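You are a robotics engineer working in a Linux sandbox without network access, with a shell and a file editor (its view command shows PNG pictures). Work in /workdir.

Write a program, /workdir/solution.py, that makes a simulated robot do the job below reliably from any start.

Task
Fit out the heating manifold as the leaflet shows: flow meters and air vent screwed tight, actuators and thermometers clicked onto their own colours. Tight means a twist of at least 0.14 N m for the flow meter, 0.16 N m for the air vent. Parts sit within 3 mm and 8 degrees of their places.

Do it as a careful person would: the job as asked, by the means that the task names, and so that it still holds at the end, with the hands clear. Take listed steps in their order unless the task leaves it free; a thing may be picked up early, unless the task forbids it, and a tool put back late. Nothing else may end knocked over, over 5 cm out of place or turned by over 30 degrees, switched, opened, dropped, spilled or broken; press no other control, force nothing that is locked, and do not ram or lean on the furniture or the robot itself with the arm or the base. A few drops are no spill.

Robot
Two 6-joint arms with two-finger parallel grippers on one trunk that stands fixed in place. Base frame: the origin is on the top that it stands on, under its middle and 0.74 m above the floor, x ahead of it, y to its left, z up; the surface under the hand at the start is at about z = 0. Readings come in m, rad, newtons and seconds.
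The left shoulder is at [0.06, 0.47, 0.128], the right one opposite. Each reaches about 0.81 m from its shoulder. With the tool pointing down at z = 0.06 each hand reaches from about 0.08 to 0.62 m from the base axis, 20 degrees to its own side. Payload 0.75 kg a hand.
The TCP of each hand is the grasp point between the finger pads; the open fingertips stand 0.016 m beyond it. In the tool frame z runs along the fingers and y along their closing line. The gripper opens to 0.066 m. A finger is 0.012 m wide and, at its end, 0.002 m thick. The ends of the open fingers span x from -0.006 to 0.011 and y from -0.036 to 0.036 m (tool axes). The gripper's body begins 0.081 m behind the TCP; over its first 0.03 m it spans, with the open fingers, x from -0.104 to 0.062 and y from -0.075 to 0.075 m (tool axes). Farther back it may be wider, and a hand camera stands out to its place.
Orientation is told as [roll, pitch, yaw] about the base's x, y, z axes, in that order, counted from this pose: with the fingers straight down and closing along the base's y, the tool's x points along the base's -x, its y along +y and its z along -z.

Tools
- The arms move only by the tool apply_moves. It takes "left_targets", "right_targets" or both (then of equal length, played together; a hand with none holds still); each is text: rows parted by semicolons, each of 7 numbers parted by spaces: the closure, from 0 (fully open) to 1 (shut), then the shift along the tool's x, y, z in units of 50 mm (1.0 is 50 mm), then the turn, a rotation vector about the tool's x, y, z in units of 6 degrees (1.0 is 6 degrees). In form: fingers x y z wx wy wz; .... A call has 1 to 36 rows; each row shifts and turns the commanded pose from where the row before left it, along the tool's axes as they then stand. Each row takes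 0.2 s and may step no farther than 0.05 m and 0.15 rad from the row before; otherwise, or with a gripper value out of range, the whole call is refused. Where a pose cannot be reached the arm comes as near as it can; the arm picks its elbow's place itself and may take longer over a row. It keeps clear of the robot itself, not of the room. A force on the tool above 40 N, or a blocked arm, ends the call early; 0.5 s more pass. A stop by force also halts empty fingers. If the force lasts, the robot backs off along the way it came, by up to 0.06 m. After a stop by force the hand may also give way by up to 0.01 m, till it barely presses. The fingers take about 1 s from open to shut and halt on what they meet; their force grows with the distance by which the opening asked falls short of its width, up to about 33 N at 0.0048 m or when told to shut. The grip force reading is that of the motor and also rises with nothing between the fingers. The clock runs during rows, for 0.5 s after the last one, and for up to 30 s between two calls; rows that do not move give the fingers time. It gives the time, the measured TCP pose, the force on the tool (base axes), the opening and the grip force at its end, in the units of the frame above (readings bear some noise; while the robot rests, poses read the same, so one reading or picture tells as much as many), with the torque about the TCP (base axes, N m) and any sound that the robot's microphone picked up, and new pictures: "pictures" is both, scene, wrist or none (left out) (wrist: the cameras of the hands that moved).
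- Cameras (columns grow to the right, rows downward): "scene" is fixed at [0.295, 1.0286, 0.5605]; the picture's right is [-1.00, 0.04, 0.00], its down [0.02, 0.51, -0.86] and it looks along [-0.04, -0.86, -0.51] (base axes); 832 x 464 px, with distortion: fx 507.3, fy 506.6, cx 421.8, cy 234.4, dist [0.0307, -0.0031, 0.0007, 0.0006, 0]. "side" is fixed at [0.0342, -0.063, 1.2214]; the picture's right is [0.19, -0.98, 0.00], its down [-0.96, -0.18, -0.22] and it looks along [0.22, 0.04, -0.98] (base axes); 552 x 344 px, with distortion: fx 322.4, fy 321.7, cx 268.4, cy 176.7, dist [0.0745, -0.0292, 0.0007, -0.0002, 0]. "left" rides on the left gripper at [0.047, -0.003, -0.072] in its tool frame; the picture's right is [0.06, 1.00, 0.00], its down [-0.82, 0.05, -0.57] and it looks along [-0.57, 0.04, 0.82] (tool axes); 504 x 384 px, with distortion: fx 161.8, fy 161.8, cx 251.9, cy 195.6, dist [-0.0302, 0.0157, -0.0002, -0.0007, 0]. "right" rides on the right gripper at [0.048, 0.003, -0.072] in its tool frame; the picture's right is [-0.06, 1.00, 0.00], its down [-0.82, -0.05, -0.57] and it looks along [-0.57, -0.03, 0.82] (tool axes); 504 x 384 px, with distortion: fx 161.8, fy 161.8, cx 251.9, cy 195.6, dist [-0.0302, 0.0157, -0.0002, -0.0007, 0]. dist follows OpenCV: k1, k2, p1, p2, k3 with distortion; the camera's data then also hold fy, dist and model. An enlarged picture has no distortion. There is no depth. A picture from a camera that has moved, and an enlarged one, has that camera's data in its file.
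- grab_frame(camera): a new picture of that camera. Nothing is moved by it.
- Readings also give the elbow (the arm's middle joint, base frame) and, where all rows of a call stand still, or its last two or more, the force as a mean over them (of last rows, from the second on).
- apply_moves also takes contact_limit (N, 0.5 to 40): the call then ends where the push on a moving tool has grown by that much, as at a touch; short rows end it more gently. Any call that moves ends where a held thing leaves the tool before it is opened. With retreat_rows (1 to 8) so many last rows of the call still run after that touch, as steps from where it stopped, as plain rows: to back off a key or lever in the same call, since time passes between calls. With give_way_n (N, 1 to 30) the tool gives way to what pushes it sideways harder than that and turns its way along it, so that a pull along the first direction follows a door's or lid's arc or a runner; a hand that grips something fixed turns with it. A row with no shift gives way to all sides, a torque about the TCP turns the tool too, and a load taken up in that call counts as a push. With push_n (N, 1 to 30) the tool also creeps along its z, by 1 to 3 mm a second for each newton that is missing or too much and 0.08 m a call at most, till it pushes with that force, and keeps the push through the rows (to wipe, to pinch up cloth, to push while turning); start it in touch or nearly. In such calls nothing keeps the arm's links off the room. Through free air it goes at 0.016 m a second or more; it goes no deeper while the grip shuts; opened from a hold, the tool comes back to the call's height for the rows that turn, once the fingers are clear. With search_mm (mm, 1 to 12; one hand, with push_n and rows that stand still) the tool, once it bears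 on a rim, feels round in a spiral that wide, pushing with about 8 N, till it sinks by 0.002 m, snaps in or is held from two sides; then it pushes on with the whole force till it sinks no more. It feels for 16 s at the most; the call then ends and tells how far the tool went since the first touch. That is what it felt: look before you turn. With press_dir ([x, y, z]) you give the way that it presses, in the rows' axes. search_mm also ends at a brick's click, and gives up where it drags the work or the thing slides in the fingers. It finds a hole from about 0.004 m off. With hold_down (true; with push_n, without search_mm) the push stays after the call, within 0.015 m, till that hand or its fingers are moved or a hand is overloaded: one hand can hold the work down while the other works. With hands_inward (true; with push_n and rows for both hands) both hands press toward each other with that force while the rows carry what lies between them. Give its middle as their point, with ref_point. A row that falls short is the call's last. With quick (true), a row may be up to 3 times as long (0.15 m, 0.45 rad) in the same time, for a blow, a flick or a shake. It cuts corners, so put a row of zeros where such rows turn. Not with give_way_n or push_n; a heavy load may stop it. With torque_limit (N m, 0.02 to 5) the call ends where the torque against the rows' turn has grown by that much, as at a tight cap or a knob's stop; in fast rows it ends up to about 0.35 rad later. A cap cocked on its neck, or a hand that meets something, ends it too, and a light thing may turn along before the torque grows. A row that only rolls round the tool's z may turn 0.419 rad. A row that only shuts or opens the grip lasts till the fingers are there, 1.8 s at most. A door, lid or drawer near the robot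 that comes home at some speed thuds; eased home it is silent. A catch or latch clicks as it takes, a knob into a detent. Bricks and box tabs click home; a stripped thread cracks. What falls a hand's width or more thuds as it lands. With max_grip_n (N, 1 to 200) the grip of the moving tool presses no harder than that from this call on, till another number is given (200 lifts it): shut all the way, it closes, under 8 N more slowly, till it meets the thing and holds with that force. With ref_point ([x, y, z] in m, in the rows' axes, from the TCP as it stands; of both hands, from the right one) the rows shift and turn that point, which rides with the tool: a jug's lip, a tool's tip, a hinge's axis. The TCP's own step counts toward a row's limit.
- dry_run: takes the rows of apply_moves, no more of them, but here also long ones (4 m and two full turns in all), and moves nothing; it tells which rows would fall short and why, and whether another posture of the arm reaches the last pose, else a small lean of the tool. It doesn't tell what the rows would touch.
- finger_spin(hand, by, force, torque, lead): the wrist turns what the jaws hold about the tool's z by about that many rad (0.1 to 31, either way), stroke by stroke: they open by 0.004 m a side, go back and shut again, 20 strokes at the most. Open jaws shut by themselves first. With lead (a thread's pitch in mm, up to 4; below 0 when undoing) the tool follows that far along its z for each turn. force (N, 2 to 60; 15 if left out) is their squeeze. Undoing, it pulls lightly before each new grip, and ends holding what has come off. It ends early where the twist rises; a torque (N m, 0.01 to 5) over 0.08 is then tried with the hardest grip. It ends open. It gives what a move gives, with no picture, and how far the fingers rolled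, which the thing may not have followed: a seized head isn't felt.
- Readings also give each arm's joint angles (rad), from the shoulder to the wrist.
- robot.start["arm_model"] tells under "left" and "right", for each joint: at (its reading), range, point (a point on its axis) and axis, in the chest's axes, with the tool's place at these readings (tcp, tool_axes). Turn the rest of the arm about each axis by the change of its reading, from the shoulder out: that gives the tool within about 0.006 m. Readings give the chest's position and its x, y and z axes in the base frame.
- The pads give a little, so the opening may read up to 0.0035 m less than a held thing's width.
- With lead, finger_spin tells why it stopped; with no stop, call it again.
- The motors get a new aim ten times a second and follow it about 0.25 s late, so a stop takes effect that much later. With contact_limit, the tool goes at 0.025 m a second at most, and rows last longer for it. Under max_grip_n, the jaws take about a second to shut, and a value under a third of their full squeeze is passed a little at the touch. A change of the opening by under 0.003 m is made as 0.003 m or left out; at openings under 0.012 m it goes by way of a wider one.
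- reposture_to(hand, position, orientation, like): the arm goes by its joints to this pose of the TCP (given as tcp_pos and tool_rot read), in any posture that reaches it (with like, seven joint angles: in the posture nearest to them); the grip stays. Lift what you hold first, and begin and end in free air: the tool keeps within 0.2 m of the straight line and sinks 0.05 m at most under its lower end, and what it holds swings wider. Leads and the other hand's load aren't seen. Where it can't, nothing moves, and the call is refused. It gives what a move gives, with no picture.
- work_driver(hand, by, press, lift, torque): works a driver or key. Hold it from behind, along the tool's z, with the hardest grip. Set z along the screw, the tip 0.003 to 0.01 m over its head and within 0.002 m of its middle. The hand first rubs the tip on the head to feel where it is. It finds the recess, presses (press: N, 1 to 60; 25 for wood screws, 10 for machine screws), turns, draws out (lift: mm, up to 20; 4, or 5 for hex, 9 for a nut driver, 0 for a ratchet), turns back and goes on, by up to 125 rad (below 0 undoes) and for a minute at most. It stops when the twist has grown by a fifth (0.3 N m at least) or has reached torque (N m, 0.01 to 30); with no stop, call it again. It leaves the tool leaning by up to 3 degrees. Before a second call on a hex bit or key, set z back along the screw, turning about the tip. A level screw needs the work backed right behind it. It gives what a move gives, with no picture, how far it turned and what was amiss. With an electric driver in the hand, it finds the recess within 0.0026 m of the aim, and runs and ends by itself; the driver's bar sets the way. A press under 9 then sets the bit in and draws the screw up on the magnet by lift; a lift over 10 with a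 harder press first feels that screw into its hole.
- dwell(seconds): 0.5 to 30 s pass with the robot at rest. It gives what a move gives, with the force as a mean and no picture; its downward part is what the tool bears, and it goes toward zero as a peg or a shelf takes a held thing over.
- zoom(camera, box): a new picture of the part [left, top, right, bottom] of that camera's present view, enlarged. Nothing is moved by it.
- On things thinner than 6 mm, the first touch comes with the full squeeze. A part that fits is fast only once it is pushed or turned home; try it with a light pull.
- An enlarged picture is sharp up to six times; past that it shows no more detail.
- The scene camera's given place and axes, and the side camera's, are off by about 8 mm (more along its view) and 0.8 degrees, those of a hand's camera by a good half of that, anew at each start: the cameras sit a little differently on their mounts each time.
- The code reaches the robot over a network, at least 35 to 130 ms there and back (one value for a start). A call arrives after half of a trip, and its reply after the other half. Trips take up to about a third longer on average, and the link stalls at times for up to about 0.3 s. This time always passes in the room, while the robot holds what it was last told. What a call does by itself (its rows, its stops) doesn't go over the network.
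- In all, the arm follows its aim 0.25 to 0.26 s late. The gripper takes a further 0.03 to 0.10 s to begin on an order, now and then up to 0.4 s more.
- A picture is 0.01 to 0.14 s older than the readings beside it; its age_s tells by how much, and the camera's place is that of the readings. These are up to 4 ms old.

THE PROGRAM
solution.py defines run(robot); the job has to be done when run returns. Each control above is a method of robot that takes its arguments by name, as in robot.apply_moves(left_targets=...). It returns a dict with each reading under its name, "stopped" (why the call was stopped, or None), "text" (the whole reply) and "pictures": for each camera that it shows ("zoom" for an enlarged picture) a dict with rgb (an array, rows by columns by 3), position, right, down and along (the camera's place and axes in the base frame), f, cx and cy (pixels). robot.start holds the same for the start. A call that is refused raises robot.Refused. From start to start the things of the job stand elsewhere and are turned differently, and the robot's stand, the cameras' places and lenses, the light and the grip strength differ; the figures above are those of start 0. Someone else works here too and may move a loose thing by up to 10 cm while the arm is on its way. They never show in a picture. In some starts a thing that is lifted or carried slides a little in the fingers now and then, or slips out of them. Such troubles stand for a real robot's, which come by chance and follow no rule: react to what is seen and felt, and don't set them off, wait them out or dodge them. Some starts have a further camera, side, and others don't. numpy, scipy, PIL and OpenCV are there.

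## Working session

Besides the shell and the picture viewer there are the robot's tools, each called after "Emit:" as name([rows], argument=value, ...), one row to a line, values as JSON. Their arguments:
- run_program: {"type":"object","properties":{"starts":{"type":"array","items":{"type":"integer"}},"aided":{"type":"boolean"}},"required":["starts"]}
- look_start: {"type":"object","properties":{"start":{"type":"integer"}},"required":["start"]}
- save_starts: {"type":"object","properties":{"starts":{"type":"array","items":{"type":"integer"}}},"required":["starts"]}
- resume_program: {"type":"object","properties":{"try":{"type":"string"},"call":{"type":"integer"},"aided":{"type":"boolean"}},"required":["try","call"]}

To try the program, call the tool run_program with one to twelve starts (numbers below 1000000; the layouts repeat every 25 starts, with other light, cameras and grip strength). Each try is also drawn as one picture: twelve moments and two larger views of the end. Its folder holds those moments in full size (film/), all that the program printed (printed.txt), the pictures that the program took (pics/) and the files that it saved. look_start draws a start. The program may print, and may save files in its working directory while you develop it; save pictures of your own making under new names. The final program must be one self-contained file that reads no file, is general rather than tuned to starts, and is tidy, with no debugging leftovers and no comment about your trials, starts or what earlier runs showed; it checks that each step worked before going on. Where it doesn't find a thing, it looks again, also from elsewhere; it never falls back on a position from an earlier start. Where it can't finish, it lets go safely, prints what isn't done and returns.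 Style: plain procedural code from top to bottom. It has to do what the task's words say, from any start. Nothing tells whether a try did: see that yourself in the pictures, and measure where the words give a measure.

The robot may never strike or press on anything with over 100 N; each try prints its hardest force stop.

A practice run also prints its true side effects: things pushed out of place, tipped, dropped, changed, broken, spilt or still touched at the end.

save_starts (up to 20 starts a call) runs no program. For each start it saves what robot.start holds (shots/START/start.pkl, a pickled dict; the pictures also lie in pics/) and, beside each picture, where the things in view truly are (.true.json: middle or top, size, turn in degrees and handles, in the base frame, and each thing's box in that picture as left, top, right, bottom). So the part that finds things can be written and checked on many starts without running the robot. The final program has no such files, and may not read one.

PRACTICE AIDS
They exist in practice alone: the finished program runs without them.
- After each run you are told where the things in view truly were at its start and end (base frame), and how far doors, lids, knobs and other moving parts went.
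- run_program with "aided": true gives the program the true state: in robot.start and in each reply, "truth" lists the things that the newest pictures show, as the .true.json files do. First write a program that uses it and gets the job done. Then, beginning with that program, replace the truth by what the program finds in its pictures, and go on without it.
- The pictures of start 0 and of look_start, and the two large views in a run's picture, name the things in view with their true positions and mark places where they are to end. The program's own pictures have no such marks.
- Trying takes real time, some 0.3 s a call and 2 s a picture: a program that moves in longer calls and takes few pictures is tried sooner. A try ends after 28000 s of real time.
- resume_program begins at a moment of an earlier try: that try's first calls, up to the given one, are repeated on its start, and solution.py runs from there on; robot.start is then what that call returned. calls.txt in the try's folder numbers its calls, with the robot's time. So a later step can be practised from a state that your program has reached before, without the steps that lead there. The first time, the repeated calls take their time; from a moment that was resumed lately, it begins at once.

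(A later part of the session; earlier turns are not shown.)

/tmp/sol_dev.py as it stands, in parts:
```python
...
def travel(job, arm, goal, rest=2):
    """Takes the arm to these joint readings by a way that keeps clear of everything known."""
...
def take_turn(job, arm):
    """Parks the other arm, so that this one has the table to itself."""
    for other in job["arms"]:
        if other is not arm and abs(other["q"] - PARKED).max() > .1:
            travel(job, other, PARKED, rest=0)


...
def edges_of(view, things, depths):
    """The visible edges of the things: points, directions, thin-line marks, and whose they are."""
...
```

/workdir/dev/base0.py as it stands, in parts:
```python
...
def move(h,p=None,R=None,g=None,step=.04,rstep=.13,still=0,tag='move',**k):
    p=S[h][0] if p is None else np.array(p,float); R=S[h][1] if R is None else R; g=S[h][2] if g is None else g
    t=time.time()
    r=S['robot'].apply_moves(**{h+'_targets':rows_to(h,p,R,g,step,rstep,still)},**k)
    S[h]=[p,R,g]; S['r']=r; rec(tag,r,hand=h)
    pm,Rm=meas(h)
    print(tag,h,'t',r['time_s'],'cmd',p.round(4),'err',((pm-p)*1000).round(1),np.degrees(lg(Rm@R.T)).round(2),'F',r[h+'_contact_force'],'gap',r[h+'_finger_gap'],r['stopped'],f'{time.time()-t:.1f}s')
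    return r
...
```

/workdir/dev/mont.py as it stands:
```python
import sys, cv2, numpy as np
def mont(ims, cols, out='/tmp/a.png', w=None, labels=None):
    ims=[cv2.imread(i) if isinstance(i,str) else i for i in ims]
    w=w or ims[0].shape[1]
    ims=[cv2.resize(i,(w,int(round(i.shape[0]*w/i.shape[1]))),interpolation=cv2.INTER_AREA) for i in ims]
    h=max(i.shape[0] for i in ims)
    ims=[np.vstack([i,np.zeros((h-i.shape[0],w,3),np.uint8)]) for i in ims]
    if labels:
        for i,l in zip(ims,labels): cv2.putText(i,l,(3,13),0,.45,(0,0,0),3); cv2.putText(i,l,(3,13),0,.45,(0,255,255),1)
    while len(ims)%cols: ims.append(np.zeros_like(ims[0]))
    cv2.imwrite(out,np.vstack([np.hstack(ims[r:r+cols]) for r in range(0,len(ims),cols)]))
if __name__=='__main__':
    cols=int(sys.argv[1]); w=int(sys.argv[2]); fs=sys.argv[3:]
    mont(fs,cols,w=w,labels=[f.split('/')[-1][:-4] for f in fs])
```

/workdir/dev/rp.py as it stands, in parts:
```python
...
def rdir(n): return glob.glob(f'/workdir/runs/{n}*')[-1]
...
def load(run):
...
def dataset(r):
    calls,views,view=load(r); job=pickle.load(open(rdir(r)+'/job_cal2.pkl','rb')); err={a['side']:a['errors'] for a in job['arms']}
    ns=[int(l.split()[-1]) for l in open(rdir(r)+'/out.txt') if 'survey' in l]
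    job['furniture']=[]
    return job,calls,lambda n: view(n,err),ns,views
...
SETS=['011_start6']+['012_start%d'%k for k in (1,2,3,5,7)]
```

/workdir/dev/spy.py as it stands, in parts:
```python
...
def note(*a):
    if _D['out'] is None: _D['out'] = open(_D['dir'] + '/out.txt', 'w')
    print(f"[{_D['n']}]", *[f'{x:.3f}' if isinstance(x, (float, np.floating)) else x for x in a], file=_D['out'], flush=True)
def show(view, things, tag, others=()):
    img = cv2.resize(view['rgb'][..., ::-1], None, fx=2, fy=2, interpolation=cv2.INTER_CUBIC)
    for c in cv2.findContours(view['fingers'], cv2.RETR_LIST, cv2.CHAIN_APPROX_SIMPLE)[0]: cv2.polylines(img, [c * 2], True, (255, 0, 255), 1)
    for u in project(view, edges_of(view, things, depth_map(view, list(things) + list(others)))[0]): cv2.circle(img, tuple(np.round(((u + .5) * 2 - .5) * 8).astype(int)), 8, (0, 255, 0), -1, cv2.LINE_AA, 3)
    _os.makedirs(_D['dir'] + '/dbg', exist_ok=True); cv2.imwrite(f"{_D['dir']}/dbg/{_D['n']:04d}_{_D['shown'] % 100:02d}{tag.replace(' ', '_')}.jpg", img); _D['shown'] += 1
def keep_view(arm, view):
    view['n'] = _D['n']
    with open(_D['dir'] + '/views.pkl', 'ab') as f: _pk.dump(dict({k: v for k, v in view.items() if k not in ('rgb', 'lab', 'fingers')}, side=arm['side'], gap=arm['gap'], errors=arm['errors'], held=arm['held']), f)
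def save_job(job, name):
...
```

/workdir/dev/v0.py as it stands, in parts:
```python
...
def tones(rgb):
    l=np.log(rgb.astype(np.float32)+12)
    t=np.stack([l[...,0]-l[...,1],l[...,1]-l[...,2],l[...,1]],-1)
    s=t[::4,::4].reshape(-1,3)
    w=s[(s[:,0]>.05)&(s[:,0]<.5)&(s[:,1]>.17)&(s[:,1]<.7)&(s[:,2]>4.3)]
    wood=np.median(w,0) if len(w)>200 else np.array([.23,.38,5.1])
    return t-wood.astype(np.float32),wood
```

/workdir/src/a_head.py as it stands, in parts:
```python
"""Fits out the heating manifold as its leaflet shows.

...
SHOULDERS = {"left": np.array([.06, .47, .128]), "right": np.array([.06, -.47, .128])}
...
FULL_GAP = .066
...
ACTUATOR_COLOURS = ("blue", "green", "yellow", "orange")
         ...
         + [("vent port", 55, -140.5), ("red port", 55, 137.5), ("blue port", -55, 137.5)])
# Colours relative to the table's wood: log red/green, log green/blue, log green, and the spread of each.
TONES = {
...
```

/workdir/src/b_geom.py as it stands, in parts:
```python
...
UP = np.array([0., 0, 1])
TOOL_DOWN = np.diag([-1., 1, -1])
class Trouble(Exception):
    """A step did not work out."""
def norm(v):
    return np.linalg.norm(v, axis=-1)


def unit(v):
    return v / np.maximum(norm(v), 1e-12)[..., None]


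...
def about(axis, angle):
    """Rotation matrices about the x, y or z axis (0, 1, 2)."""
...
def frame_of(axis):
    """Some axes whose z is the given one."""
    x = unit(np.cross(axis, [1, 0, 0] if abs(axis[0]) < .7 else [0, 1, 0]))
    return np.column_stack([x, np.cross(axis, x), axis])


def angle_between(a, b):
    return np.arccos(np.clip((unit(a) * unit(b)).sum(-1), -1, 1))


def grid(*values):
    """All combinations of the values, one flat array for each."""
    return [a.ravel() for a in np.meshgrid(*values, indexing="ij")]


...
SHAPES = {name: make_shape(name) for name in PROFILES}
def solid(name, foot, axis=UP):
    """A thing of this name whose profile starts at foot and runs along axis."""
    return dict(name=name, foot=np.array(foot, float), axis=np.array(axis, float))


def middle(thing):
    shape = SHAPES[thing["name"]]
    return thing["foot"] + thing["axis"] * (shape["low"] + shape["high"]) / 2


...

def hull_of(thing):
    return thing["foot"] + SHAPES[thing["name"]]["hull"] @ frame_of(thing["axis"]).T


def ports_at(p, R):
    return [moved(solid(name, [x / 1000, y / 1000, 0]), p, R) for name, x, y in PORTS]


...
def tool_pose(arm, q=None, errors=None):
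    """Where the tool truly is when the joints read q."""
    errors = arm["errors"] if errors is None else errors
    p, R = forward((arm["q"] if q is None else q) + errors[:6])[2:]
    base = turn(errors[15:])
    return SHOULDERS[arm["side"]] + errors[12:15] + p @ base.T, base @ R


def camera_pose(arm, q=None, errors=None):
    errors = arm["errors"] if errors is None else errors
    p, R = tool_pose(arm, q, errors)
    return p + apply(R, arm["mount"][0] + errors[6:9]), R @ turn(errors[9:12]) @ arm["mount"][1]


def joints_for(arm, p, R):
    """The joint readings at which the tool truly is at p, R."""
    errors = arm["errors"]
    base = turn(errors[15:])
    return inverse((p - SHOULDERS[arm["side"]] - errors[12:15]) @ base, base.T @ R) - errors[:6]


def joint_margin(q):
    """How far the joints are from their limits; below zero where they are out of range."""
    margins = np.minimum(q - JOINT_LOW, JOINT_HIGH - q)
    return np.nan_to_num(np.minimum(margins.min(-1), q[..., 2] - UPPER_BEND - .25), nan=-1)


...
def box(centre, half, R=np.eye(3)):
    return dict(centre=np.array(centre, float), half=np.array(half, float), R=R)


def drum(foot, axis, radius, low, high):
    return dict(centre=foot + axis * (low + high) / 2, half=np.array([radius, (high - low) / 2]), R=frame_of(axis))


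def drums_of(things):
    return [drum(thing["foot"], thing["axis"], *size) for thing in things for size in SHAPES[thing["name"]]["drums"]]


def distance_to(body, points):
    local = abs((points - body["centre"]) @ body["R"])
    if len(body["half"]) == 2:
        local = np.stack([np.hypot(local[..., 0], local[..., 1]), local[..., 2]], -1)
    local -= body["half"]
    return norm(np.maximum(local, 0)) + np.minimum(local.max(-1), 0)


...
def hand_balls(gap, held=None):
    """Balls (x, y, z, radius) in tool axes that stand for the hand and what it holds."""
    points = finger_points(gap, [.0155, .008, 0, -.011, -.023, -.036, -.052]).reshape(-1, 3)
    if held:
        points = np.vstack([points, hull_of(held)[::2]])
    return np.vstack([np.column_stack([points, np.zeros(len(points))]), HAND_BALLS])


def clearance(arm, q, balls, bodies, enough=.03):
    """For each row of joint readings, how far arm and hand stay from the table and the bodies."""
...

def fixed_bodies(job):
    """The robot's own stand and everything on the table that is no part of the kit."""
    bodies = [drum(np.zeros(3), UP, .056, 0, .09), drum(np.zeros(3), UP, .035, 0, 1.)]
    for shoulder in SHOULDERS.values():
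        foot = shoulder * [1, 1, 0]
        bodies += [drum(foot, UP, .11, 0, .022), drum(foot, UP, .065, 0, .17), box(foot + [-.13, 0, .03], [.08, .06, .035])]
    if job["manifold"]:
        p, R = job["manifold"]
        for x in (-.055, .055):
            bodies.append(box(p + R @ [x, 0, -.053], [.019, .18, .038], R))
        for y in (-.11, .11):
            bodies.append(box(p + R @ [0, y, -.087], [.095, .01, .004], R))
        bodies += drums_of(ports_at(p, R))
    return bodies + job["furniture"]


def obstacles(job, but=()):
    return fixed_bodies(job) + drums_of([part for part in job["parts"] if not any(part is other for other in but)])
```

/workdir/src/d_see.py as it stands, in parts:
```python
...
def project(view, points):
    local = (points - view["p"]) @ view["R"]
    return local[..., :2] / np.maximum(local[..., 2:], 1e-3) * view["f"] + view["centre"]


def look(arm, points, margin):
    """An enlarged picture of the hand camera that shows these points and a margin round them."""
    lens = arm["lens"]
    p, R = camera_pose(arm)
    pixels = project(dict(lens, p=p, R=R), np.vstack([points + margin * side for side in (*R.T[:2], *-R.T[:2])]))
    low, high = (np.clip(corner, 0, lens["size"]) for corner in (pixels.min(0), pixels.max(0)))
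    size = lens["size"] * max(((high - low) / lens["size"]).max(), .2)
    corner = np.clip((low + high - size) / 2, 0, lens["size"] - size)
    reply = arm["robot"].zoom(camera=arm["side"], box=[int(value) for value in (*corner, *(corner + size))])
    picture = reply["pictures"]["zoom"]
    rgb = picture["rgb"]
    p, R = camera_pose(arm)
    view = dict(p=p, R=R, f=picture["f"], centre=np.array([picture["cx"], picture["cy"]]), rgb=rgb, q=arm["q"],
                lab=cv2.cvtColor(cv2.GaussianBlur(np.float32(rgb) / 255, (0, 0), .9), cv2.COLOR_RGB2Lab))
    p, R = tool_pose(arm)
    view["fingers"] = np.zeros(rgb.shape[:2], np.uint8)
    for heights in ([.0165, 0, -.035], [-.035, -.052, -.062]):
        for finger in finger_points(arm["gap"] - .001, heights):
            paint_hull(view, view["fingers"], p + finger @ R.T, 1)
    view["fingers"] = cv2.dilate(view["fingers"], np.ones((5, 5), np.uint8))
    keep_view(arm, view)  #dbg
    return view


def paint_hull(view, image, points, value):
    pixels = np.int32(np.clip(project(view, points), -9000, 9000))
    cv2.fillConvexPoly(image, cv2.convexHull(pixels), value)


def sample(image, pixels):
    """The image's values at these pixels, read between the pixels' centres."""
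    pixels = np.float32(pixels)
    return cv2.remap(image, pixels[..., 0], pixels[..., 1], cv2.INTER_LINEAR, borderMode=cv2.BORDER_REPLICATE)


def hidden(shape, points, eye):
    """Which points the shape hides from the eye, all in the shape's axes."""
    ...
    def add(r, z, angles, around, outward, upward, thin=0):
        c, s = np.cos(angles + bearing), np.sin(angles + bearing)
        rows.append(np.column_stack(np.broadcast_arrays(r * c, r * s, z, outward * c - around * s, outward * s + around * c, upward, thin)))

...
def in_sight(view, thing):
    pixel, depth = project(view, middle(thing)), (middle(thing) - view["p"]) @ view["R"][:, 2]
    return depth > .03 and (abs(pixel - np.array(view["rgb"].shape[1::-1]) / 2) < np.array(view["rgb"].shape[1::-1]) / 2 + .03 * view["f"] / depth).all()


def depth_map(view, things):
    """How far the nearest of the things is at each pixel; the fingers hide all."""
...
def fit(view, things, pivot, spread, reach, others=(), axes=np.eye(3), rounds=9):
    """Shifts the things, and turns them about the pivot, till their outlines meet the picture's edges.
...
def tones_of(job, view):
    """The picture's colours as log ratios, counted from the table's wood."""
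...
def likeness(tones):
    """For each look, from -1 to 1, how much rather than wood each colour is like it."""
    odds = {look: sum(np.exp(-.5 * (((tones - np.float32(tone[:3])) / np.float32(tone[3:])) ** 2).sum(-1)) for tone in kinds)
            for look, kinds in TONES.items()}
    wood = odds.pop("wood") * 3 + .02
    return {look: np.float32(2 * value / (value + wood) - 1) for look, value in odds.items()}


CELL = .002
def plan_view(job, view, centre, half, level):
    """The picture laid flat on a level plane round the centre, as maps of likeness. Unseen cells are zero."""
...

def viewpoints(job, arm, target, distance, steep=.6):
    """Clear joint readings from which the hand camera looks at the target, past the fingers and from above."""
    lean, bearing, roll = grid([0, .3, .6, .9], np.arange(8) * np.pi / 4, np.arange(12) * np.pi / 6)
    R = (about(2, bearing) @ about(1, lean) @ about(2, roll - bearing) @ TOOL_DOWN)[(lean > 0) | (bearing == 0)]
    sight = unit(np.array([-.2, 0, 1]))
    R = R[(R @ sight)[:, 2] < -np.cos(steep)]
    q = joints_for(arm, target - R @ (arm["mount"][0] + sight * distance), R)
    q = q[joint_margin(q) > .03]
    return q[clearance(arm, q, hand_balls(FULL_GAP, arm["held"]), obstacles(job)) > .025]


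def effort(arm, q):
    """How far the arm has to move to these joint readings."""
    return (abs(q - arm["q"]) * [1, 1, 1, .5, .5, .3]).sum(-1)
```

View /tmp/a.png

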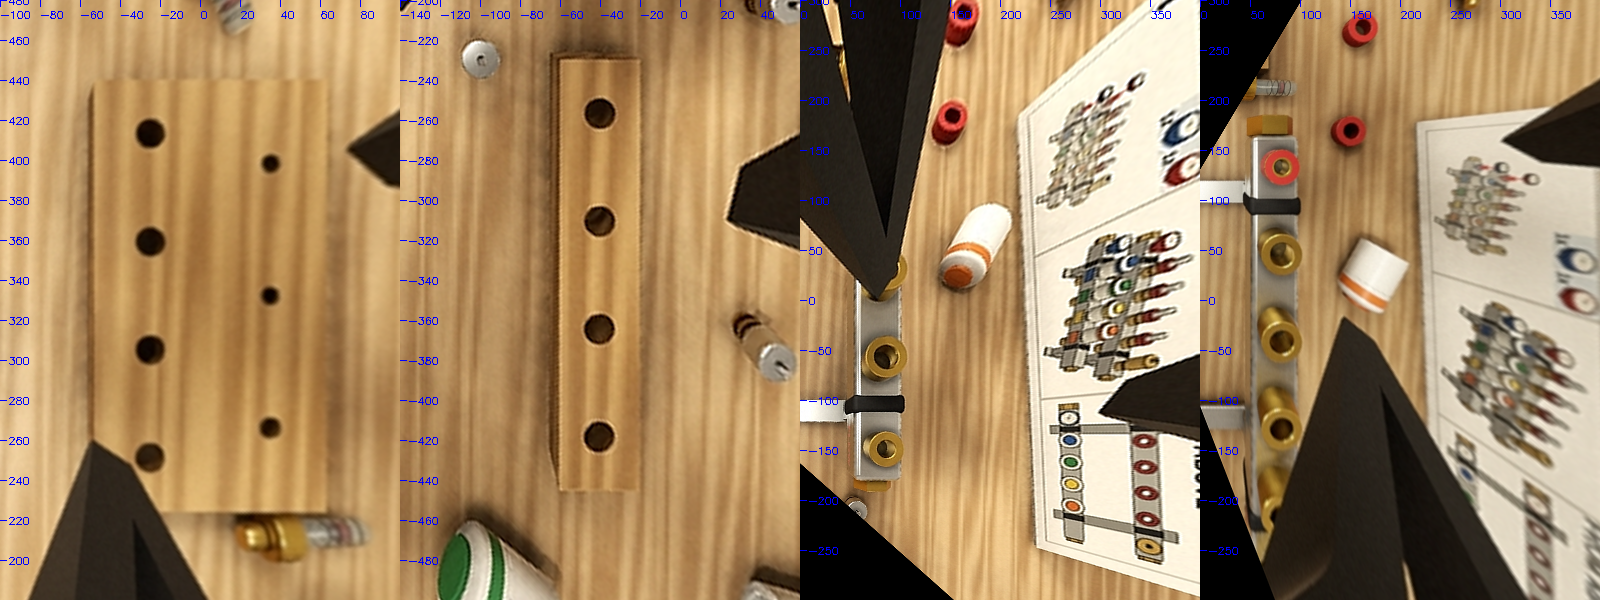

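View /tmp/b.png

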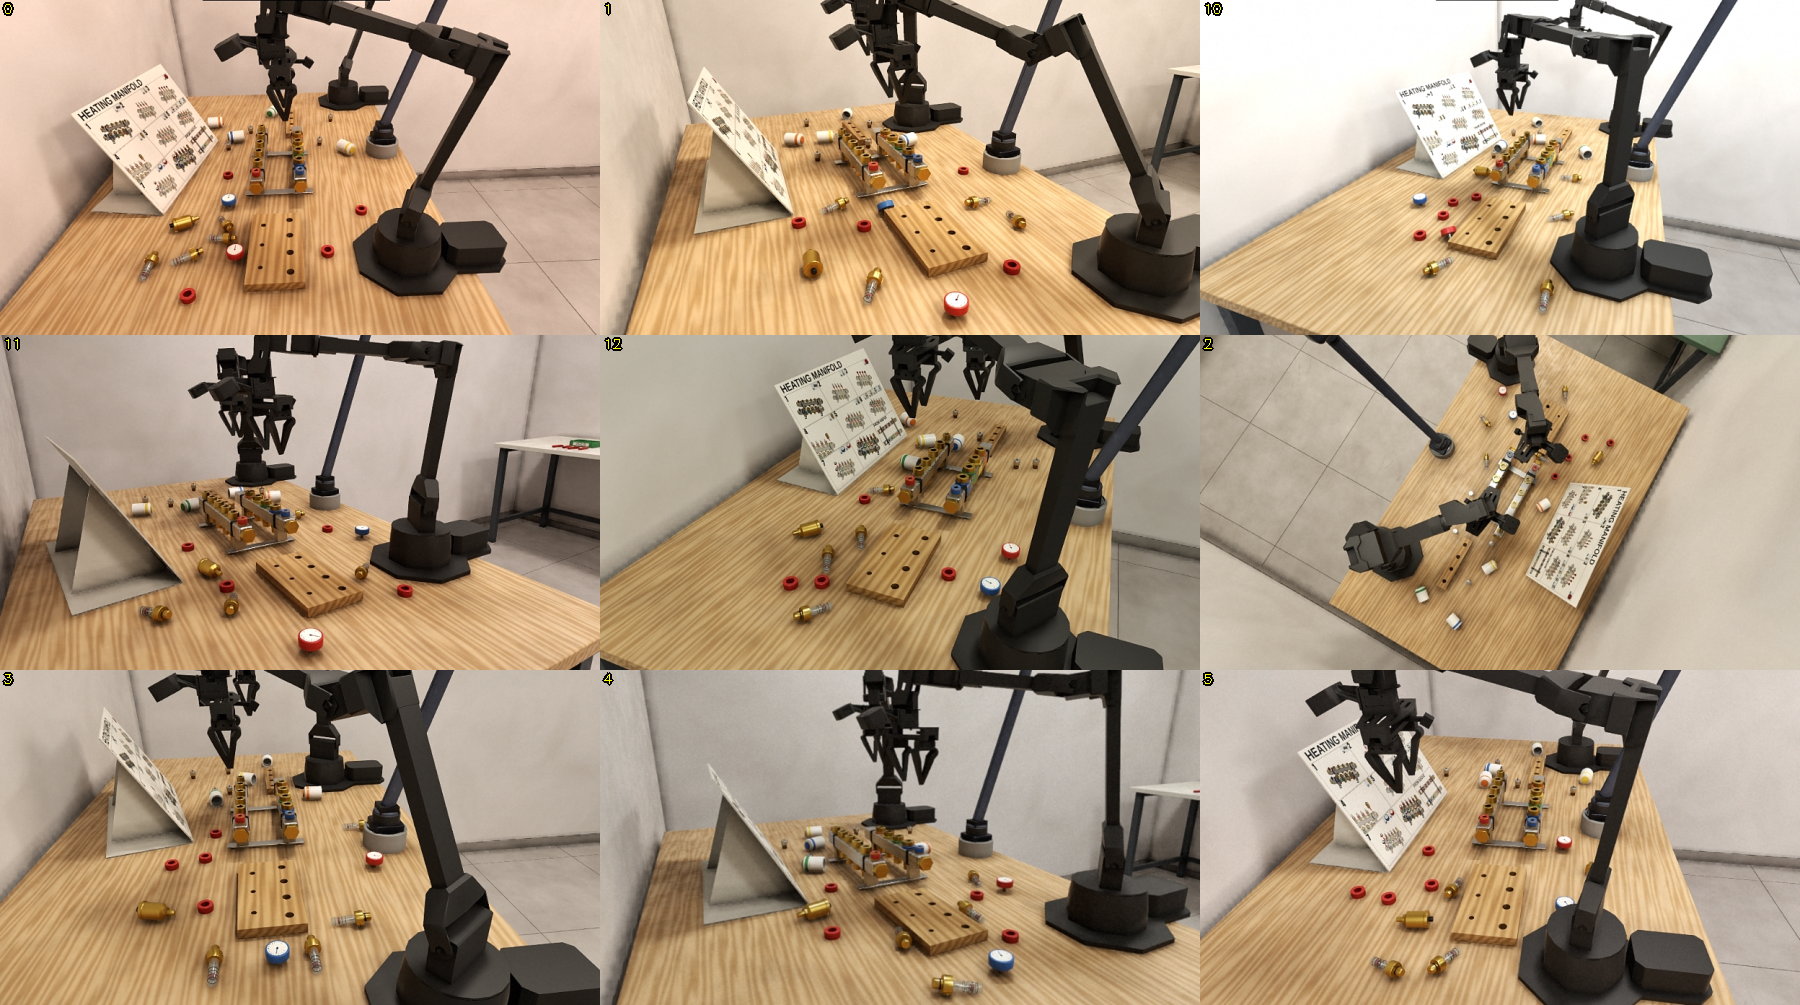

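```bash
cd /workdir; sed -i 's/"fingers"/"masked"/g' src/*.py; sed -i "s/view\['fingers'\]/view['masked']/; s/'lab', 'fingers'/'lab', 'masked'/" dev/spy.py
python3 - <<'E'
s=open('src/a_head.py').read()
s=s.replace('''# Colours relative''','''# The two wooden trays beside the manifold, from its middle, mm: centre x, y, half sizes x, y.
TRAYS = [(3, 332, 60, 109), (-39, -337.5, 21, 109)]
# How the axis of a loose part may lean from upright, degrees.
RESTS = {"meter": (98, 70), "collar": (0, 90), "vent": (88,), "insert": (0, 78), "actuator": (90, 0, 180), "thermometer": (0, 25, 45, 180)}
KIT = (["flow meter"] * 4 + ["collar"] * 4 + ["air vent"] + ["valve insert"] * 4
       + [f"{colour} actuator" for colour in ACTUATOR_COLOURS] + ["red thermometer", "blue thermometer"])
# Colours relative''')
open('src/a_head.py','w').write(s)
s=open('src/b_geom.py').read()
i=s.index('def fixed_bodies'); j=s.index('def obstacles')
s=s[:i]+'''def leaflet_body(foot, heading, half_width):
    """The board that leans back from this foot, with the stand behind it."""
    R = about(2, heading) @ about(1, .58)
    return box(foot + R @ [.1, 0, .155], [.1, half_width, .155], R)


def fixed_bodies(job):
    """The robot's own stand and everything on the table that is no part of the kit."""
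    bodies = [drum(np.zeros(3), UP, .056, 0, .09), drum(np.zeros(3), UP, .035, 0, .2), job["leaflet"]]
    for shoulder in SHOULDERS.values():
        foot = shoulder * [1, 1, 0]
        bodies += [drum(foot, UP, .11, 0, .022), drum(foot, UP, .065, 0, .17), box(foot + [-.13, 0, .03], [.08, .06, .035])]
    if job["manifold"]:
        p, R = job["manifold"]
        for x in (-.055, .055):
            bodies.append(box(p + R @ [x, 0, -.054], [.019, .18, .038], R))
        for y in (-.11, .11):
            bodies.append(box(p + R @ [0, y, -.089], [.095, .01, .004], R))
        for x, y, *half in np.array(TRAYS) / 1000:
            bodies.append(box(p * [1, 1, 0] + R @ [x, y, .0105], [*half, .0105], R))
        bodies += drums_of(ports_at(p, R))
    return bodies


def obstacles(job, but=()):
    """All that the arm has to keep clear of. Until the table is surveyed, anything may lie on it."""
    parts = [part for part in job["parts"] if not any(part is other for other in but)]
    return fixed_bodies(job) + drums_of(parts) + ([] if job["surveyed"] else [box([.3, 0, 0], [.5, .9, .095])])


'''
s=s.replace('''def hull_of(thing):''','''def kind_of(thing):
    return thing["name"].split()[-1]


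def resting(name, lean, heading, spot):
    """The part on the table with its middle over the spot."""
    shape, axis = SHAPES[name], about(2, heading) @ about(1, lean) @ UP
    return solid(name, [*(spot[:2] - axis[:2] * shape["high"] / 2), (shape["corners"] @ [np.sin(lean), -np.cos(lean)]).max()], axis)


def hull_of(thing):''')
open('src/b_geom.py','w').write(s)
s=open('src/d_see.py').read()
s=s.replace('''    return {look: np.float32(2 * value / (value + wood) - 1) for look, value in odds.items()}''','''    return {look: np.float32(2 * value / (value + wood) - 1) for look, value in odds.items()}''')
i=s.index('def viewpoints')
s=s[:i]+'''def viewpoints(job, arm, target, distance, steep=.6):
    """Clear joint readings from which the hand camera looks at the target, past the fingers and from above."""
    lean, bearing, roll = grid([0, .3, .6, .9], np.arange(8) * np.pi / 4, np.arange(12) * np.pi / 6)
    R = (about(2, bearing) @ about(1, lean) @ about(2, roll - bearing) @ TOOL_DOWN)[(lean > 0) | (bearing == 0)]
    sight = unit(np.array([-.2, 0, 1]))
    R = R[(R @ sight)[:, 2] < -np.cos(steep)]
    q = joints_for(arm, target - R @ (arm["mount"][0] + sight * distance), R)
    q = q[joint_margin(q) > .03]
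    return q[clearance(arm, q, hand_balls(FULL_GAP, arm["held"]), obstacles(job)) > .025]


def effort(arm, q):
    """How far the arm has to move to these joint readings."""
    return (abs(q - arm["q"]) * [1, 1, 1, .5, .5, .3]).sum(-1)


def view_from_above(job, arm, target, distance, margin, tried):
    """Takes a picture of the target from a place with a free line of sight, unlike the places already tried."""
    q = np.vstack([viewpoints(job, arm, target, distance * share, .85) for share in (1, 1.25)])
    if not len(q):
        return None
    eyes = camera_pose(arm, q)[0]
    rays = target + unit(eyes - target)[:, None] * np.arange(.03, .15, .015)[:, None]
    free = np.min([distance_to(body, rays).min(1) for body in fixed_bodies(job) if body["centre"][2] > .03], 0)
    cost = .25 * effort(arm, q) + 2 * angle_between(eyes - target, UP) + 4 * norm(eyes - target) - 60 * np.minimum(free, .015)
    cost += sum(1.5 * np.exp(-(norm(eyes - eye) / .08) ** 2) for eye in tried)
    tried.append(eyes[cost.argmin()])
    take_turn(job, arm)
    travel(job, arm, q[cost.argmin()])
    return look(arm, target, margin)


def nearer_arm(job, point):
    return job["arms"][int(point[1] < 0)]


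'''
open('src/d_see.py','w').write(s)
E
cat > src/f_find.py <<'E'
# ---------------------------------------------------------------- finding the leaflet and the loose parts

SEARCH_LEVEL = .015
SEARCH_SPOTS = np.column_stack(grid(np.arange(0, .7, .02), np.arange(-.76, .7, .02), [SEARCH_LEVEL]))


def find_leaflet(job):
    """Finds the leaflet's foot as the near edge of a wide white patch behind the manifold."""
    centre, white, tried = job["manifold"][0] * [1, 1, 0] + [.24, 0, 0], 0, []
    x, y = np.meshgrid(np.arange(-60, 61) * CELL, np.arange(-140, 141) * CELL)
    headings = np.radians(np.arange(-18, 19, 1.5))
    for count, arm in enumerate(job["arms"][::-1] * 3):
        view = view_from_above(job, arm, centre + SHOULDERS[arm["side"]] * [0, .3, 0] - [.03, 0, 0], .33, .3, tried)
        if not view:
            continue
        plan = plan_view(job, view, centre, .46, 0)
        white = white + np.maximum(plan["maps"]["white"], plan["maps"]["grey"])
        scores = []
        for heading in headings:
            behind, along = x * np.cos(heading) + y * np.sin(heading), abs(y * np.cos(heading) - x * np.sin(heading))
            edge = np.where((behind > 0) & (along < .215), 1, -1) * (abs(behind) < .025) * (along < .25)
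            scores.append(cv2.matchTemplate(np.clip(white, -1, 1), np.float32(edge / abs(edge).sum()), cv2.TM_CCORR))
        k, row, column = np.unravel_index(np.argmax(scores), np.shape(scores))
        note("leaflet", scores[k][row, column], np.degrees(headings[k]), (plan["corner"] + np.add([column, row], [60, 140]) * CELL) * 1000)  #dbg
        if count and scores[k][row, column] > .55:
            job["leaflet"] = leaflet_body(np.append(plan["corner"] + np.add([column, row], [60, 140]) * CELL, 0), headings[k], .225)
            return
    raise Trouble("the leaflet is not found")


def without_fixtures(job, view):
    """The view with all that is tall and in its place masked out."""
    masked = view["masked"].copy()
    hulls = [hull_of(part) for part in job["parts"] if part.get("port")]
    for body in fixed_bodies(job):
        half = body["half"]
        if len(half) == 3:
            corners = np.column_stack(grid(*[[-1, 1]] * 3)) * half
        else:
            angle, end = grid(np.arange(12) * np.pi / 6, [-1, 1])
            corners = np.column_stack([half[0] * np.cos(angle), half[0] * np.sin(angle), half[1] * end])
        if not .01 < body["centre"][2] < .0107:
            hulls.append(np.maximum(body["centre"] + corners @ body["R"].T, [-9, -9, 0]))
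    for hull in hulls:
        if ((hull - view["p"]) @ view["R"][:, 2]).max() > .02:
            paint_hull(view, masked, hull, 1)
    return dict(view, masked=masked)


def stamp(plan, part, half):
    """For each look of the part, how much it would cover of the plan's cells round the part's middle."""
    shape, R = SHAPES[part["name"]], frame_of(part["axis"])
    points, normals, areas, looks = shape["skin"]
    eye = (plan["eye"] - part["foot"]) @ R
    facing = (normals * unit(eye - points)).sum(1)
    seen = (facing > 0) & (looks != "steel")
    seen[seen] = ~hidden(shape, points[seen], eye)
    points, looks = part["foot"] + points[seen] @ R.T, looks[seen]
    rays = unit(plan["eye"] - points)
    flat = points - rays * ((points[:, 2] - plan["level"]) / rays[:, 2])[:, None]
    columns, rows = np.clip(np.round((flat - middle(part))[:, :2] / CELL).astype(int) + half, 0, 2 * half).T
    cells, weights, size = rows * (2 * half + 1) + columns, (facing * areas)[seen] / rays[:, 2] / CELL ** 2, 2 * half + 1
    return {look: np.float32(np.bincount(cells[looks == look], weights[looks == look], size * size)).reshape(size, size)
            for look in set(looks)}


def guesses_at(plan, row, column, names):
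    """The parts, each at its best resting pose, whose colours would best explain the plan round this cell."""
    half, reach = 24, 14
    windows = {look: np.pad(cells, half + reach)[row:row + 2 * (half + reach) + 1, column:column + 2 * (half + reach) + 1]
               for look, cells in plan["maps"].items()}
    guesses = []
    for name in names:
        if (windows.get(name.split()[0], windows["brass"] * 0 + 1) > 0).sum() < 12:
            continue
        for lean in RESTS[name.split()[-1]]:
            best = -np.inf, None
            for heading in np.arange(20) * np.pi / 10 if lean % 180 else [0]:
                part = resting(name, np.radians(lean), heading, plan["corner"] + np.array([column, row]) * CELL)
                cells = stamp(plan, part, half)
                score = sum(cv2.matchTemplate(windows[look], weights, cv2.TM_CCORR) for look, weights in cells.items())
                covered = cv2.GaussianBlur(sum(cells.values()), (0, 0), 1.2)[half + reach:half - reach - 1:-1, half + reach:half - reach - 1:-1]
                score = np.where(covered > .3, score, -np.inf)
                shift = np.subtract(np.unravel_index(score.argmax(), score.shape)[::-1], reach) * CELL
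                if score.max() > best[0]:
                    best = score.max(), dict(part, foot=part["foot"] + [*shift, 0])
            guesses.append(best)
    most = max([score for score, _ in guesses] + [20])
    return [part for score, part in sorted(guesses, key=lambda guess: -guess[0])[:5] if score > .7 * most]


def colour_match(job, view, part):
    """From -1 to 1, how well the picture's colours suit the part: over all of it, and for its own colour."""
    shape, R = SHAPES[part["name"]], frame_of(part["axis"])
    points, normals, areas, looks = shape["skin"]
    eye = (view["p"] - part["foot"]) @ R
    weights = np.maximum((normals * unit(eye - points)).sum(1), 0) * areas * ~hidden(shape, points, eye) * (looks != "steel")
    pixels = project(view, part["foot"] + points @ R.T)[None]
    weights *= (sample(view["masked"], pixels)[0] == 0) & (pixels[0] > 0).all(1) & (pixels[0] < view["rgb"].shape[1::-1]).all(1)
    alike = likeness(sample(tones_of(job, view), pixels)[0])
    suits = sum(np.where(looks == look, values, 0) for look, values in alike.items())
    own = looks == part["name"].split()[0]
    return (suits * weights).sum() / (weights.sum() + 1e-5), (suits * weights)[own].sum() / (weights[own].sum() + 1e-5)


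def measure_loose(job, view, part, slack):
    """The part as this picture shows it near its supposed pose, with the trust that it deserves."""
    others = [other for other in job["parts"] if norm(middle(other) - middle(part)) > .022]
    for reach, spread in ((slack, [slack, slack, .001, .1, .1, .2]), (.0015, [.002, .002, .002, .1, .1, .1])):
        found = fit(view, [part], middle(part), spread, reach, others, rounds=6)
        part = found["things"][0]
    colours = colour_match(job, view, part)
    trust = found["quality"] + .5 * colours[0] + .3 * min(colours[1], 0) - 12 / (found["points"] + 12)
    return dict(part, trust=trust, detail=view["f"] / norm(middle(part) - view["p"]), info=(found["quality"], found["points"], *colours))


def well_seen(view, points):
    """Which of these points on the table the view shows steeply and finely enough, and with room round them."""
    ring = np.array([[0, 0, 0], [.025, 0, 0], [-.025, 0, 0], [0, .025, 0], [0, -.025, 0]])
    pixels = project(view, points[:, None] + ring)
    clear = (sample(view["masked"], pixels) == 0) & (pixels > 0).all(-1) & (pixels < view["rgb"].shape[1::-1]).all(-1)
    return clear.all(1) & (unit(view["p"] - points)[:, 2] > .68) & ((points - view["p"]) @ view["R"][:, 2] / view["f"] < .0014)


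def note_parts(job, view, centre, half):
    """Brings the list of loose parts up to date with what the view shows round the centre."""
    view = without_fixtures(job, view)
    for part in [part for part in job["parts"] if not part.get("port") and in_sight(view, part)]:
        found = measure_loose(job, view, part, .004)
        note("again", part["name"], found["trust"], np.array(found["info"]), (middle(found) - middle(part)) * 1000)  #dbg
        if found["trust"] > .7 and (found["detail"] > .8 * part["detail"] or well_seen(view, middle(part)[None])[0]):
            part.update(found)
        elif found["trust"] < .55 and well_seen(view, middle(part)[None])[0]:
            forget(job, part)
    plan = plan_view(job, view, centre, half, SEARCH_LEVEL)
    lure = np.maximum(np.max([cells for look, cells in plan["maps"].items() if look not in ("black", "glass")], 0), 0)
    bulk = cv2.morphologyEx(np.uint8((lure > 0) | ~plan["seen"]), cv2.MORPH_OPEN, cv2.getStructuringElement(cv2.MORPH_ELLIPSE, (37, 37)))
    lure = cv2.GaussianBlur(lure * (bulk == 0), (0, 0), 2)
    spots = np.dstack([*np.meshgrid(*(plan["corner"][:, None] + np.arange(len(lure)) * CELL)), np.full(lure.shape, SEARCH_LEVEL)])
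    for _ in range(20):
        taken = cv2.dilate(np.uint8(depth_map(dict(view, masked=0 * view["masked"]), job["parts"]) < 9), np.ones((9, 9), np.uint8))
        lure *= sample(taken, project(view, spots)) == 0
        row, column = np.unravel_index(lure.argmax(), lure.shape)
        if lure[row, column] < .45:
            break
        cv2.circle(lure, (int(column), int(row)), 8, 0, -1)
        names = [name for name in dict.fromkeys(KIT) if sum(part["name"] == name and "port" in part for part in job["parts"]) < KIT.count(name)]
        found = [measure_loose(job, view, guess, .003) for guess in guesses_at(plan, row, column, names)]
        found = max(found, key=lambda part: part["trust"], default=None)
        if found: note("found", found["name"], found["trust"], np.array(found["info"]), middle(found) * 1000, found["axis"])  #dbg
        if found and found["trust"] > .7:
            for rival in [part for part in job["parts"] if not part.get("port") and norm(middle(part) - middle(found)) < .022]:
                forget(job, rival)
            job["parts"].append(found)
    show(view, job["parts"], "parts")  #dbg
    return view


def forget(job, part):
    job["parts"] = [other for other in job["parts"] if other is not part]


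def loose_parts(job, name):
    return [part for part in job["parts"] if part["name"] == name and not part.get("port")]


def survey(job, names, centre=None):
    """Looks over the table, from round the centre outward, till all parts of these names are known."""
    tried = []
    for _ in range(2):
        unseen = np.min([distance_to(body, SEARCH_SPOTS) for body in fixed_bodies(job)], 0) > .035
        unseen &= np.min([norm(SEARCH_SPOTS - shoulder) for shoulder in SHOULDERS.values()], 0) < .74
        while unseen.sum() > 3:
            if all(sum(part["name"] == name for part in job["parts"]) >= KIT.count(name) for name in names):
                return
            spots = SEARCH_SPOTS[unseen]
            crowd = np.exp(-(norm(spots[:, None] - spots) / .12) ** 2).sum(1)
            if centre is None:
                target = spots[(np.minimum(crowd, 70) * np.where(spots[:, 1] * job["busy"]["q"].size * SHOULDERS[job["busy"]["side"]][1] > 0, 1, .15)).argmax()]
            else:
                target = spots[(np.minimum(crowd, 20) / (.1 + norm(spots - centre))).argmax()]
            view = view_from_above(job, nearer_arm(job, target), target, .3, .23, tried)
            unseen &= norm(SEARCH_SPOTS - target) > .035
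            if view:
                unseen &= ~well_seen(note_parts(job, view, target, .3), SEARCH_SPOTS)


E
cat > /tmp/t.py <<'E'
from rp import *
import shutil; shutil.rmtree('/tmp/rp/dbg',ignore_errors=True)
for r in SETS:
    job,calls,view,ns,views=dataset(r); job['leaflet']=leaflet_body(np.array([.8,0,0]),0,.1); job['surveyed']=True
    # leaflet from survey views
    seq=[ns[k] for k in (3,4,10,11)]; it=iter(seq*2)
    view_from_above=lambda *a: view(next(it))[1]
    try: find_leaflet(job)
    except Trouble as e: print(e)
    t=time.time()
    for n in ns:
        arm,v=view(n); c=v['p']+unit(v['R'][:,2]*.5+tool_pose(arm)[1][:,2])*.28
        note_parts(job,v,c,.3)
    print(r,len(job['parts']),'missing',[k for k in dict.fromkeys(KIT) if sum(p['name']==k for p in job['parts'])!=KIT.count(k)],time.time()-t,job['leaflet']['centre'])
    pickle.dump(job,open(rdir(r)+'/job_parts.pkl','wb'))
    for p in job['parts']:
        if p['trust']<.9: print('    ',p['name'],round(p['trust'],2),np.array(p['info']),middle(p)*1000,p['axis'])
    shutil.rmtree('/tmp/rp/'+r,ignore_errors=True); shutil.move('/tmp/rp/dbg','/tmp/rp/'+r)
E
./py /tmp/t.py; grep leaflet /tmp/rp/out.txt
```

```text
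Traceback (most recent call last):
  File "/tmp/t.py", line 8, in <module>
    try: find_leaflet(job)
         ~~~~~~~~~~~~^^^^^
  File "/tmp/sol_dev.py", line 873, in find_leaflet
    view = view_from_above(job, arm, centre + SHOULDERS[arm["side"]] * [0, .3, 0] - [.03, 0, 0], .33, .3, tried)
  File "/tmp/sol_dev.py", line 733, in view_from_above
    travel(job, arm, q[cost.argmin()])
    ~~~~~~^^^^^^^^^^^^^^^^^^^^^^^^^^^^
  File "/tmp/sol_dev.py", line 484, in travel
    reply = follow(arm, path, pace=.7 if arm["held"] else 1, rest=rest)
  File "/tmp/sol_dev.py", line 428, in follow
    return send(arm, np.vstack([steps, np.zeros((rest, 6))]), **options)
  File "/tmp/sol_dev.py", line 408, in send
    reply = arm["robot"].apply_moves(**{arm["side"] + "_targets": text}, **options)
            ~~~^^^^^^^^^
KeyError: 'robot'
```

```bash
cd /workdir; cat > rx <<'E'
#!/bin/sh
# runs a script inside the replay namespace
PYTHONPATH=/workdir/dev:$PYTHONPATH exec python3 -c "
import sys
exec(open('/workdir/dev/rp.py').read())
sys.argv=sys.argv[1:]
exec(compile(open(sys.argv[0]).read(),sys.argv[0],'exec'))" "$@"
E
chmod +x rx; sed -i '1d' /tmp/t.py; cp /tmp/t.py dev/t_find.py; ./rx dev/t_find.py; grep leaflet /tmp/rp/out.txt
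```

```text
011_start6 17 missing ['valve insert'] 41.81824564933777 [ 0.68 -0.12  0.07]
     collar 0.83 [ 0.9 33.   0.4  0. ] [140.56  92.35   6.14] [-0.01  0.    1.  ]
     flow meter 0.86 [ 0.69 95.    0.57  0.  ] [102.11 265.61  12.48] [ 0.11  0.99 -0.02]
     flow meter 0.74 [ 0.6 94.   0.5  0. ] [272.09 410.59  13.09] [-0.94  0.32 -0.07]
     collar 0.87 [ 0.85 41.    0.49  0.  ] [577.13 296.05   6.37] [-0.06  0.    1.  ]
     flow meter 0.75 [ 0.62 57.    0.61  0.  ] [428.87 179.41  14.28] [ 0.94  0.33 -0.07]
     collar 0.78 [ 0.94 19.    0.46  0.  ] [436.88 -97.83   6.62] [-0.02 -0.04  1.  ]
     air vent 0.83 [ 0.7  72.    0.54  0.  ] [422.46  18.19  14.6 ] [-0.42 -0.91  0.01]
     flow meter 0.79 [ 0.65 92.    0.5   0.  ] [528.98 188.57  12.79] [ 0.96  0.25 -0.08]
     valve insert 0.79 [ 0.65 36.    0.79  0.  ] [  78.03 -166.84   15.54] [ 0.13 -0.13  0.98]
     valve insert 0.9 [ 0.79 27.    0.82  0.  ] [ 146.49 -215.06   15.59] [ 0.05 -0.01  1.  ]
     orange actuator 0.71 [ 0.72 57.    0.31  0.32] [ 137.45 -625.33   18.43] [0.37 0.93 0.  ]
012_start1 19 missing [] 31.483720064163208 [ 0.73 -0.15  0.07]
     flow meter 0.71 [ 0.85 26.    0.36  0.  ] [170.57 162.13  16.21] [-1.   -0.01 -0.07]
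     collar 0.84 [ 0.91 38.    0.33  0.  ] [107.99 -11.77   5.7 ] [-0.02 -0.02  1.  ]
     flow meter 0.73 [ 0.63 79.    0.46  0.  ] [142.75 255.19  13.17] [-0.16 -0.98 -0.07]
     flow meter 0.79 [ 0.68 58.    0.56  0.  ] [472.1   50.46  11.99] [ 0.97  0.21 -0.08]
     valve insert 0.73 [ 0.7 58.   0.4  0. ] [ 212.09 -495.36   16.05] [-0.06  0.02  1.  ]
012_start2 18 missing ['valve insert'] 39.41322898864746 [0.72 0.01 0.07]
     flow meter 0.71 [ 0.51 92.    0.64  0.  ] [102.39 185.96  12.83] [-0.91  0.4  -0.1 ]
     flow meter 0.76 [  0.58 100.     0.57   0.  ] [340.18 456.85  13.16] [ 0.51 -0.86 -0.08]
     orange actuator 0.77 [ 0.75 89.    0.3  -0.06] [487.3  -12.15  18.27] [-0.49 -0.87 -0.01]
     air vent 0.7 [ 0.51 74.    0.66  0.  ] [590.84 270.59  14.54] [0.15 0.99 0.02]
     flow meter 0.79 [ 0.58 68.    0.71  0.  ] [387.46 163.18  12.54] [ 1.    0.01 -0.05]
     flow meter 0.77 [ 0.64 93.    0.48  0.  ] [193.73  37.48  10.6 ] [ 0.51 -0.81 -0.27]
012_start3 15 missing ['flow meter', 'valve insert'] 39.059850454330444 [ 0.67 -0.23  0.07]
     flow meter 0.71 [ 0.57 90.    0.51  0.  ] [ 53.91 -91.43  10.56] [ 0.97 -0.18 -0.18]
     flow meter 0.84 [ 0.69 94.    0.52  0.  ] [226.79 357.45  12.38] [-0.01  1.   -0.06]
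     air vent 0.86 [ 0.62 84.    0.73  0.  ] [486.01 215.72  15.55] [ 0.96 -0.26  0.07]
     collar 0.89 [ 0.93 38.    0.42  0.  ] [419.31  17.8    6.22] [-0.01 -0.01  1.  ]
     blue actuator 0.88 [  0.69 103.     0.59   0.59] [ 246.6  -697.03   18.84] [-0.05 -1.    0.01]
     valve insert 0.81 [ 0.63 38.    0.83  0.  ] [ 390.02 -610.08   16.02] [0.02 0.08 1.  ]
012_start5 19 missing [] 21.23983407020569 [0.63 0.04 0.07]
     flow meter 0.84 [ 0.64 96.    0.63  0.  ] [ 31.67 217.84  12.96] [ 0.09  0.99 -0.11]
     air vent 0.79 [ 0.78 21.    0.74  0.  ] [359.96 415.65  15.22] [-0.99 -0.14  0.  ]
     flow meter 0.77 [ 0.59 82.    0.62  0.  ] [370.8  526.24  12.98] [ 0.92 -0.39 -0.06]
     flow meter 0.82 [  0.61 114.     0.59   0.  ] [281.18 499.58  13.29] [-0.48 -0.87 -0.07]
     flow meter 0.87 [  0.63 104.     0.7    0.  ] [311.97 306.06  12.53] [-0.19 -0.98 -0.08]
     valve insert 0.84 [ 0.7 34.   0.8  0. ] [ 240.93 -229.86   14.72] [-0.13  0.    0.99]
     valve insert 0.89 [ 0.75 43.    0.71  0.  ] [  66.2  -201.39   15.5 ] [ 0.07 -0.04  1.  ]
     valve insert 0.77 [ 0.74 57.    0.4   0.  ] [ 326.8  -390.06   15.62] [-0.03  0.04  1.  ]
     green actuator 0.71 [ 0.62 78.    0.46  0.62] [ 196.44 -554.89   19.46] [ 0.18 -0.98 -0.02]
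012_start7 19 missing [] 26.152549743652344 [ 0.7  -0.02  0.07]
     flow meter 0.73 [  0.58 103.     0.51   0.  ] [150.25 186.75  13.53] [-0.03  0.99 -0.14]
     flow meter 0.75 [ 0.6  94.    0.52  0.  ] [86.58 84.54 12.29] [ 0.97 -0.1  -0.21]
     collar 0.82 [ 0.92 12.    0.8   0.  ] [600.92 391.     5.6 ] [-0.02  0.06  1.  ]
     flow meter 0.83 [  0.64 102.     0.6    0.  ] [472.19 221.13  14.52] [ 1.   -0.01 -0.09]
     flow meter 0.83 [  0.67 100.     0.55   0.  ] [433.51 373.68  13.17] [ 0.24  0.97 -0.07]
     blue actuator 0.83 [ 0.83 30.    0.59  0.7 ] [ 383.47 -257.15   19.32] [ 0.32  0.95 -0.01]
     valve insert 0.78 [ 0.78 42.    0.43  0.  ] [ 462.21 -109.1    15.27] [0.01 0.03 1.  ]
     valve insert 0.84 [ 0.77 52.    0.52  0.  ] [466.77 -30.73  15.71] [ 0.04 -0.    1.  ]
     valve insert 0.87 [ 0.74 47.    0.67  0.  ] [ 290.92 -487.28   15.4 ] [ 0.02 -0.02  1.  ]
[64] leaflet 0.359 3.000 [782.5   82.37]
[66] leaflet 0.505 1.500 [784.5   82.37]
[79] leaflet 0.722 6.000 [ 516.5  -135.63]
[55] leaflet 0.319 -18.000 [554.08  -0.11]
[57] leaflet 0.319 -18.000 [554.08  -0.11]
[70] leaflet 0.824 -1.500 [ 560.08 -142.11]
[53] leaflet 0.586 1.500 [548.31  18.6 ]
[55] leaflet 0.590 3.000 [548.31   4.6 ]
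[52] leaflet 0.324 0.000 [787.09 -55.07]
[54] leaflet 0.431 0.000 [787.09  32.93]
[67] leaflet 0.517 15.000 [ 505.09 -263.07]
[69] leaflet 0.905 15.000 [ 509.09 -277.07]
[60] leaflet 0.827 -3.000 [457.78  49.33]
[62] leaflet 0.873 -3.000 [457.78  51.33]
[53] leaflet 0.563 -10.500 [535.02   6.22]
[55] leaflet 0.559 -10.500 [535.02   6.22]
```

```bash
cd /workdir; cat > /tmp/t.py <<'E'
# crops of all true parts with fits from truth; gathers tones
NM={'locking collar':'collar'}
crops=[];labs=[];T={}
for r in SETS:
    job,calls,view,ns,views=dataset(r); j2=pickle.load(open(rdir(r)+'/job_parts.pkl','rb')); job.update(leaflet=j2['leaflet'],surveyed=True)
    tr={}
    for c in calls:
        for t in c[2].get('truth') or []: tr[(t['name'],round(t['centre'][0],2),round(t['centre'][1],2))]=t
    parts=j2['parts']
    for t in tr.values():
        c=np.array(t['centre']); d=[norm(middle(p)-c) for p in parts]
        if min(d)>.015:
            print(r,'missed',t['name'],c,t.get('tilt'))
            if t['name']=='valve insert': parts.append(resting('valve insert',0,0,c))
    job['parts']=parts
    for n in ns:
        arm,v=view(n); v=without_fixtures(job,v); tn=tones_of(job,v)
        for p in parts:
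            if well_seen(v,middle(p)[None])[0]:
                f=measure_loose(job,v,p,.004)
                if f['info'][0]>.5:
                    shape,R=SHAPES[f['name']],frame_of(f['axis']); P,N,A,L=shape['skin']; eye=(v['p']-f['foot'])@R
                    k=((N*unit(eye-P)).sum(1)>.35)&~hidden(shape,P,eye); px=project(v,f['foot']+P@R.T)[None]; tt=sample(tn,px)[0]
                    for l in set(L[k]): T.setdefault((l if l not in('grey','steel','black') else l+kind_of(f)),[]).append(tt[k&(L==l)])
                if f['name']=='valve insert' or f['trust']<.7:
                    u=project(v,middle(f)); w=.045*f['detail']; M=np.float32([[100/w,0,100-u[0]*100/w],[0,100/w,100-u[1]*100/w]])
                    im=cv2.warpAffine(v['rgb'][...,::-1].copy(),M,(200,200),flags=cv2.INTER_CUBIC)
                    for e in project(v,edges_of(v,[f],depth_map(v,[]))[0]): cv2.circle(im,tuple(np.round(M@[*e,1]).astype(int)),1,(0,255,0),-1)
                    crops.append(im); labs.append('%.2f q%.2f c%.2f'%(f['trust'],f['info'][0],f['info'][2]))
        m=well_seen(v,SEARCH_SPOTS)&(np.min([norm(SEARCH_SPOTS-middle(p)) for p in parts],0)>.04)
        if m.any(): T.setdefault('wood',[]).append(sample(tn,project(v,SEARCH_SPOTS[m])[None])[0])
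pickle.dump({k:np.vstack(v) for k,v in T.items()},open('/tmp/tones.pkl','wb'))
print(len(crops)); mont(crops[:54],9,labels=labs[:54])
E
./rx /tmp/t.py
```

```text
012_start2 missed valve insert [ 0.2  -0.11  0.02] 0
012_start3 missed valve insert [ 0.41 -0.38  0.02] 0
012_start3 missed valve insert [ 0.5  -0.58  0.02] 0
012_start3 missed valve insert [ 0.37 -0.4   0.02] 0
012_start3 missed flow meter [0.37 0.36 0.01] 98
32
```

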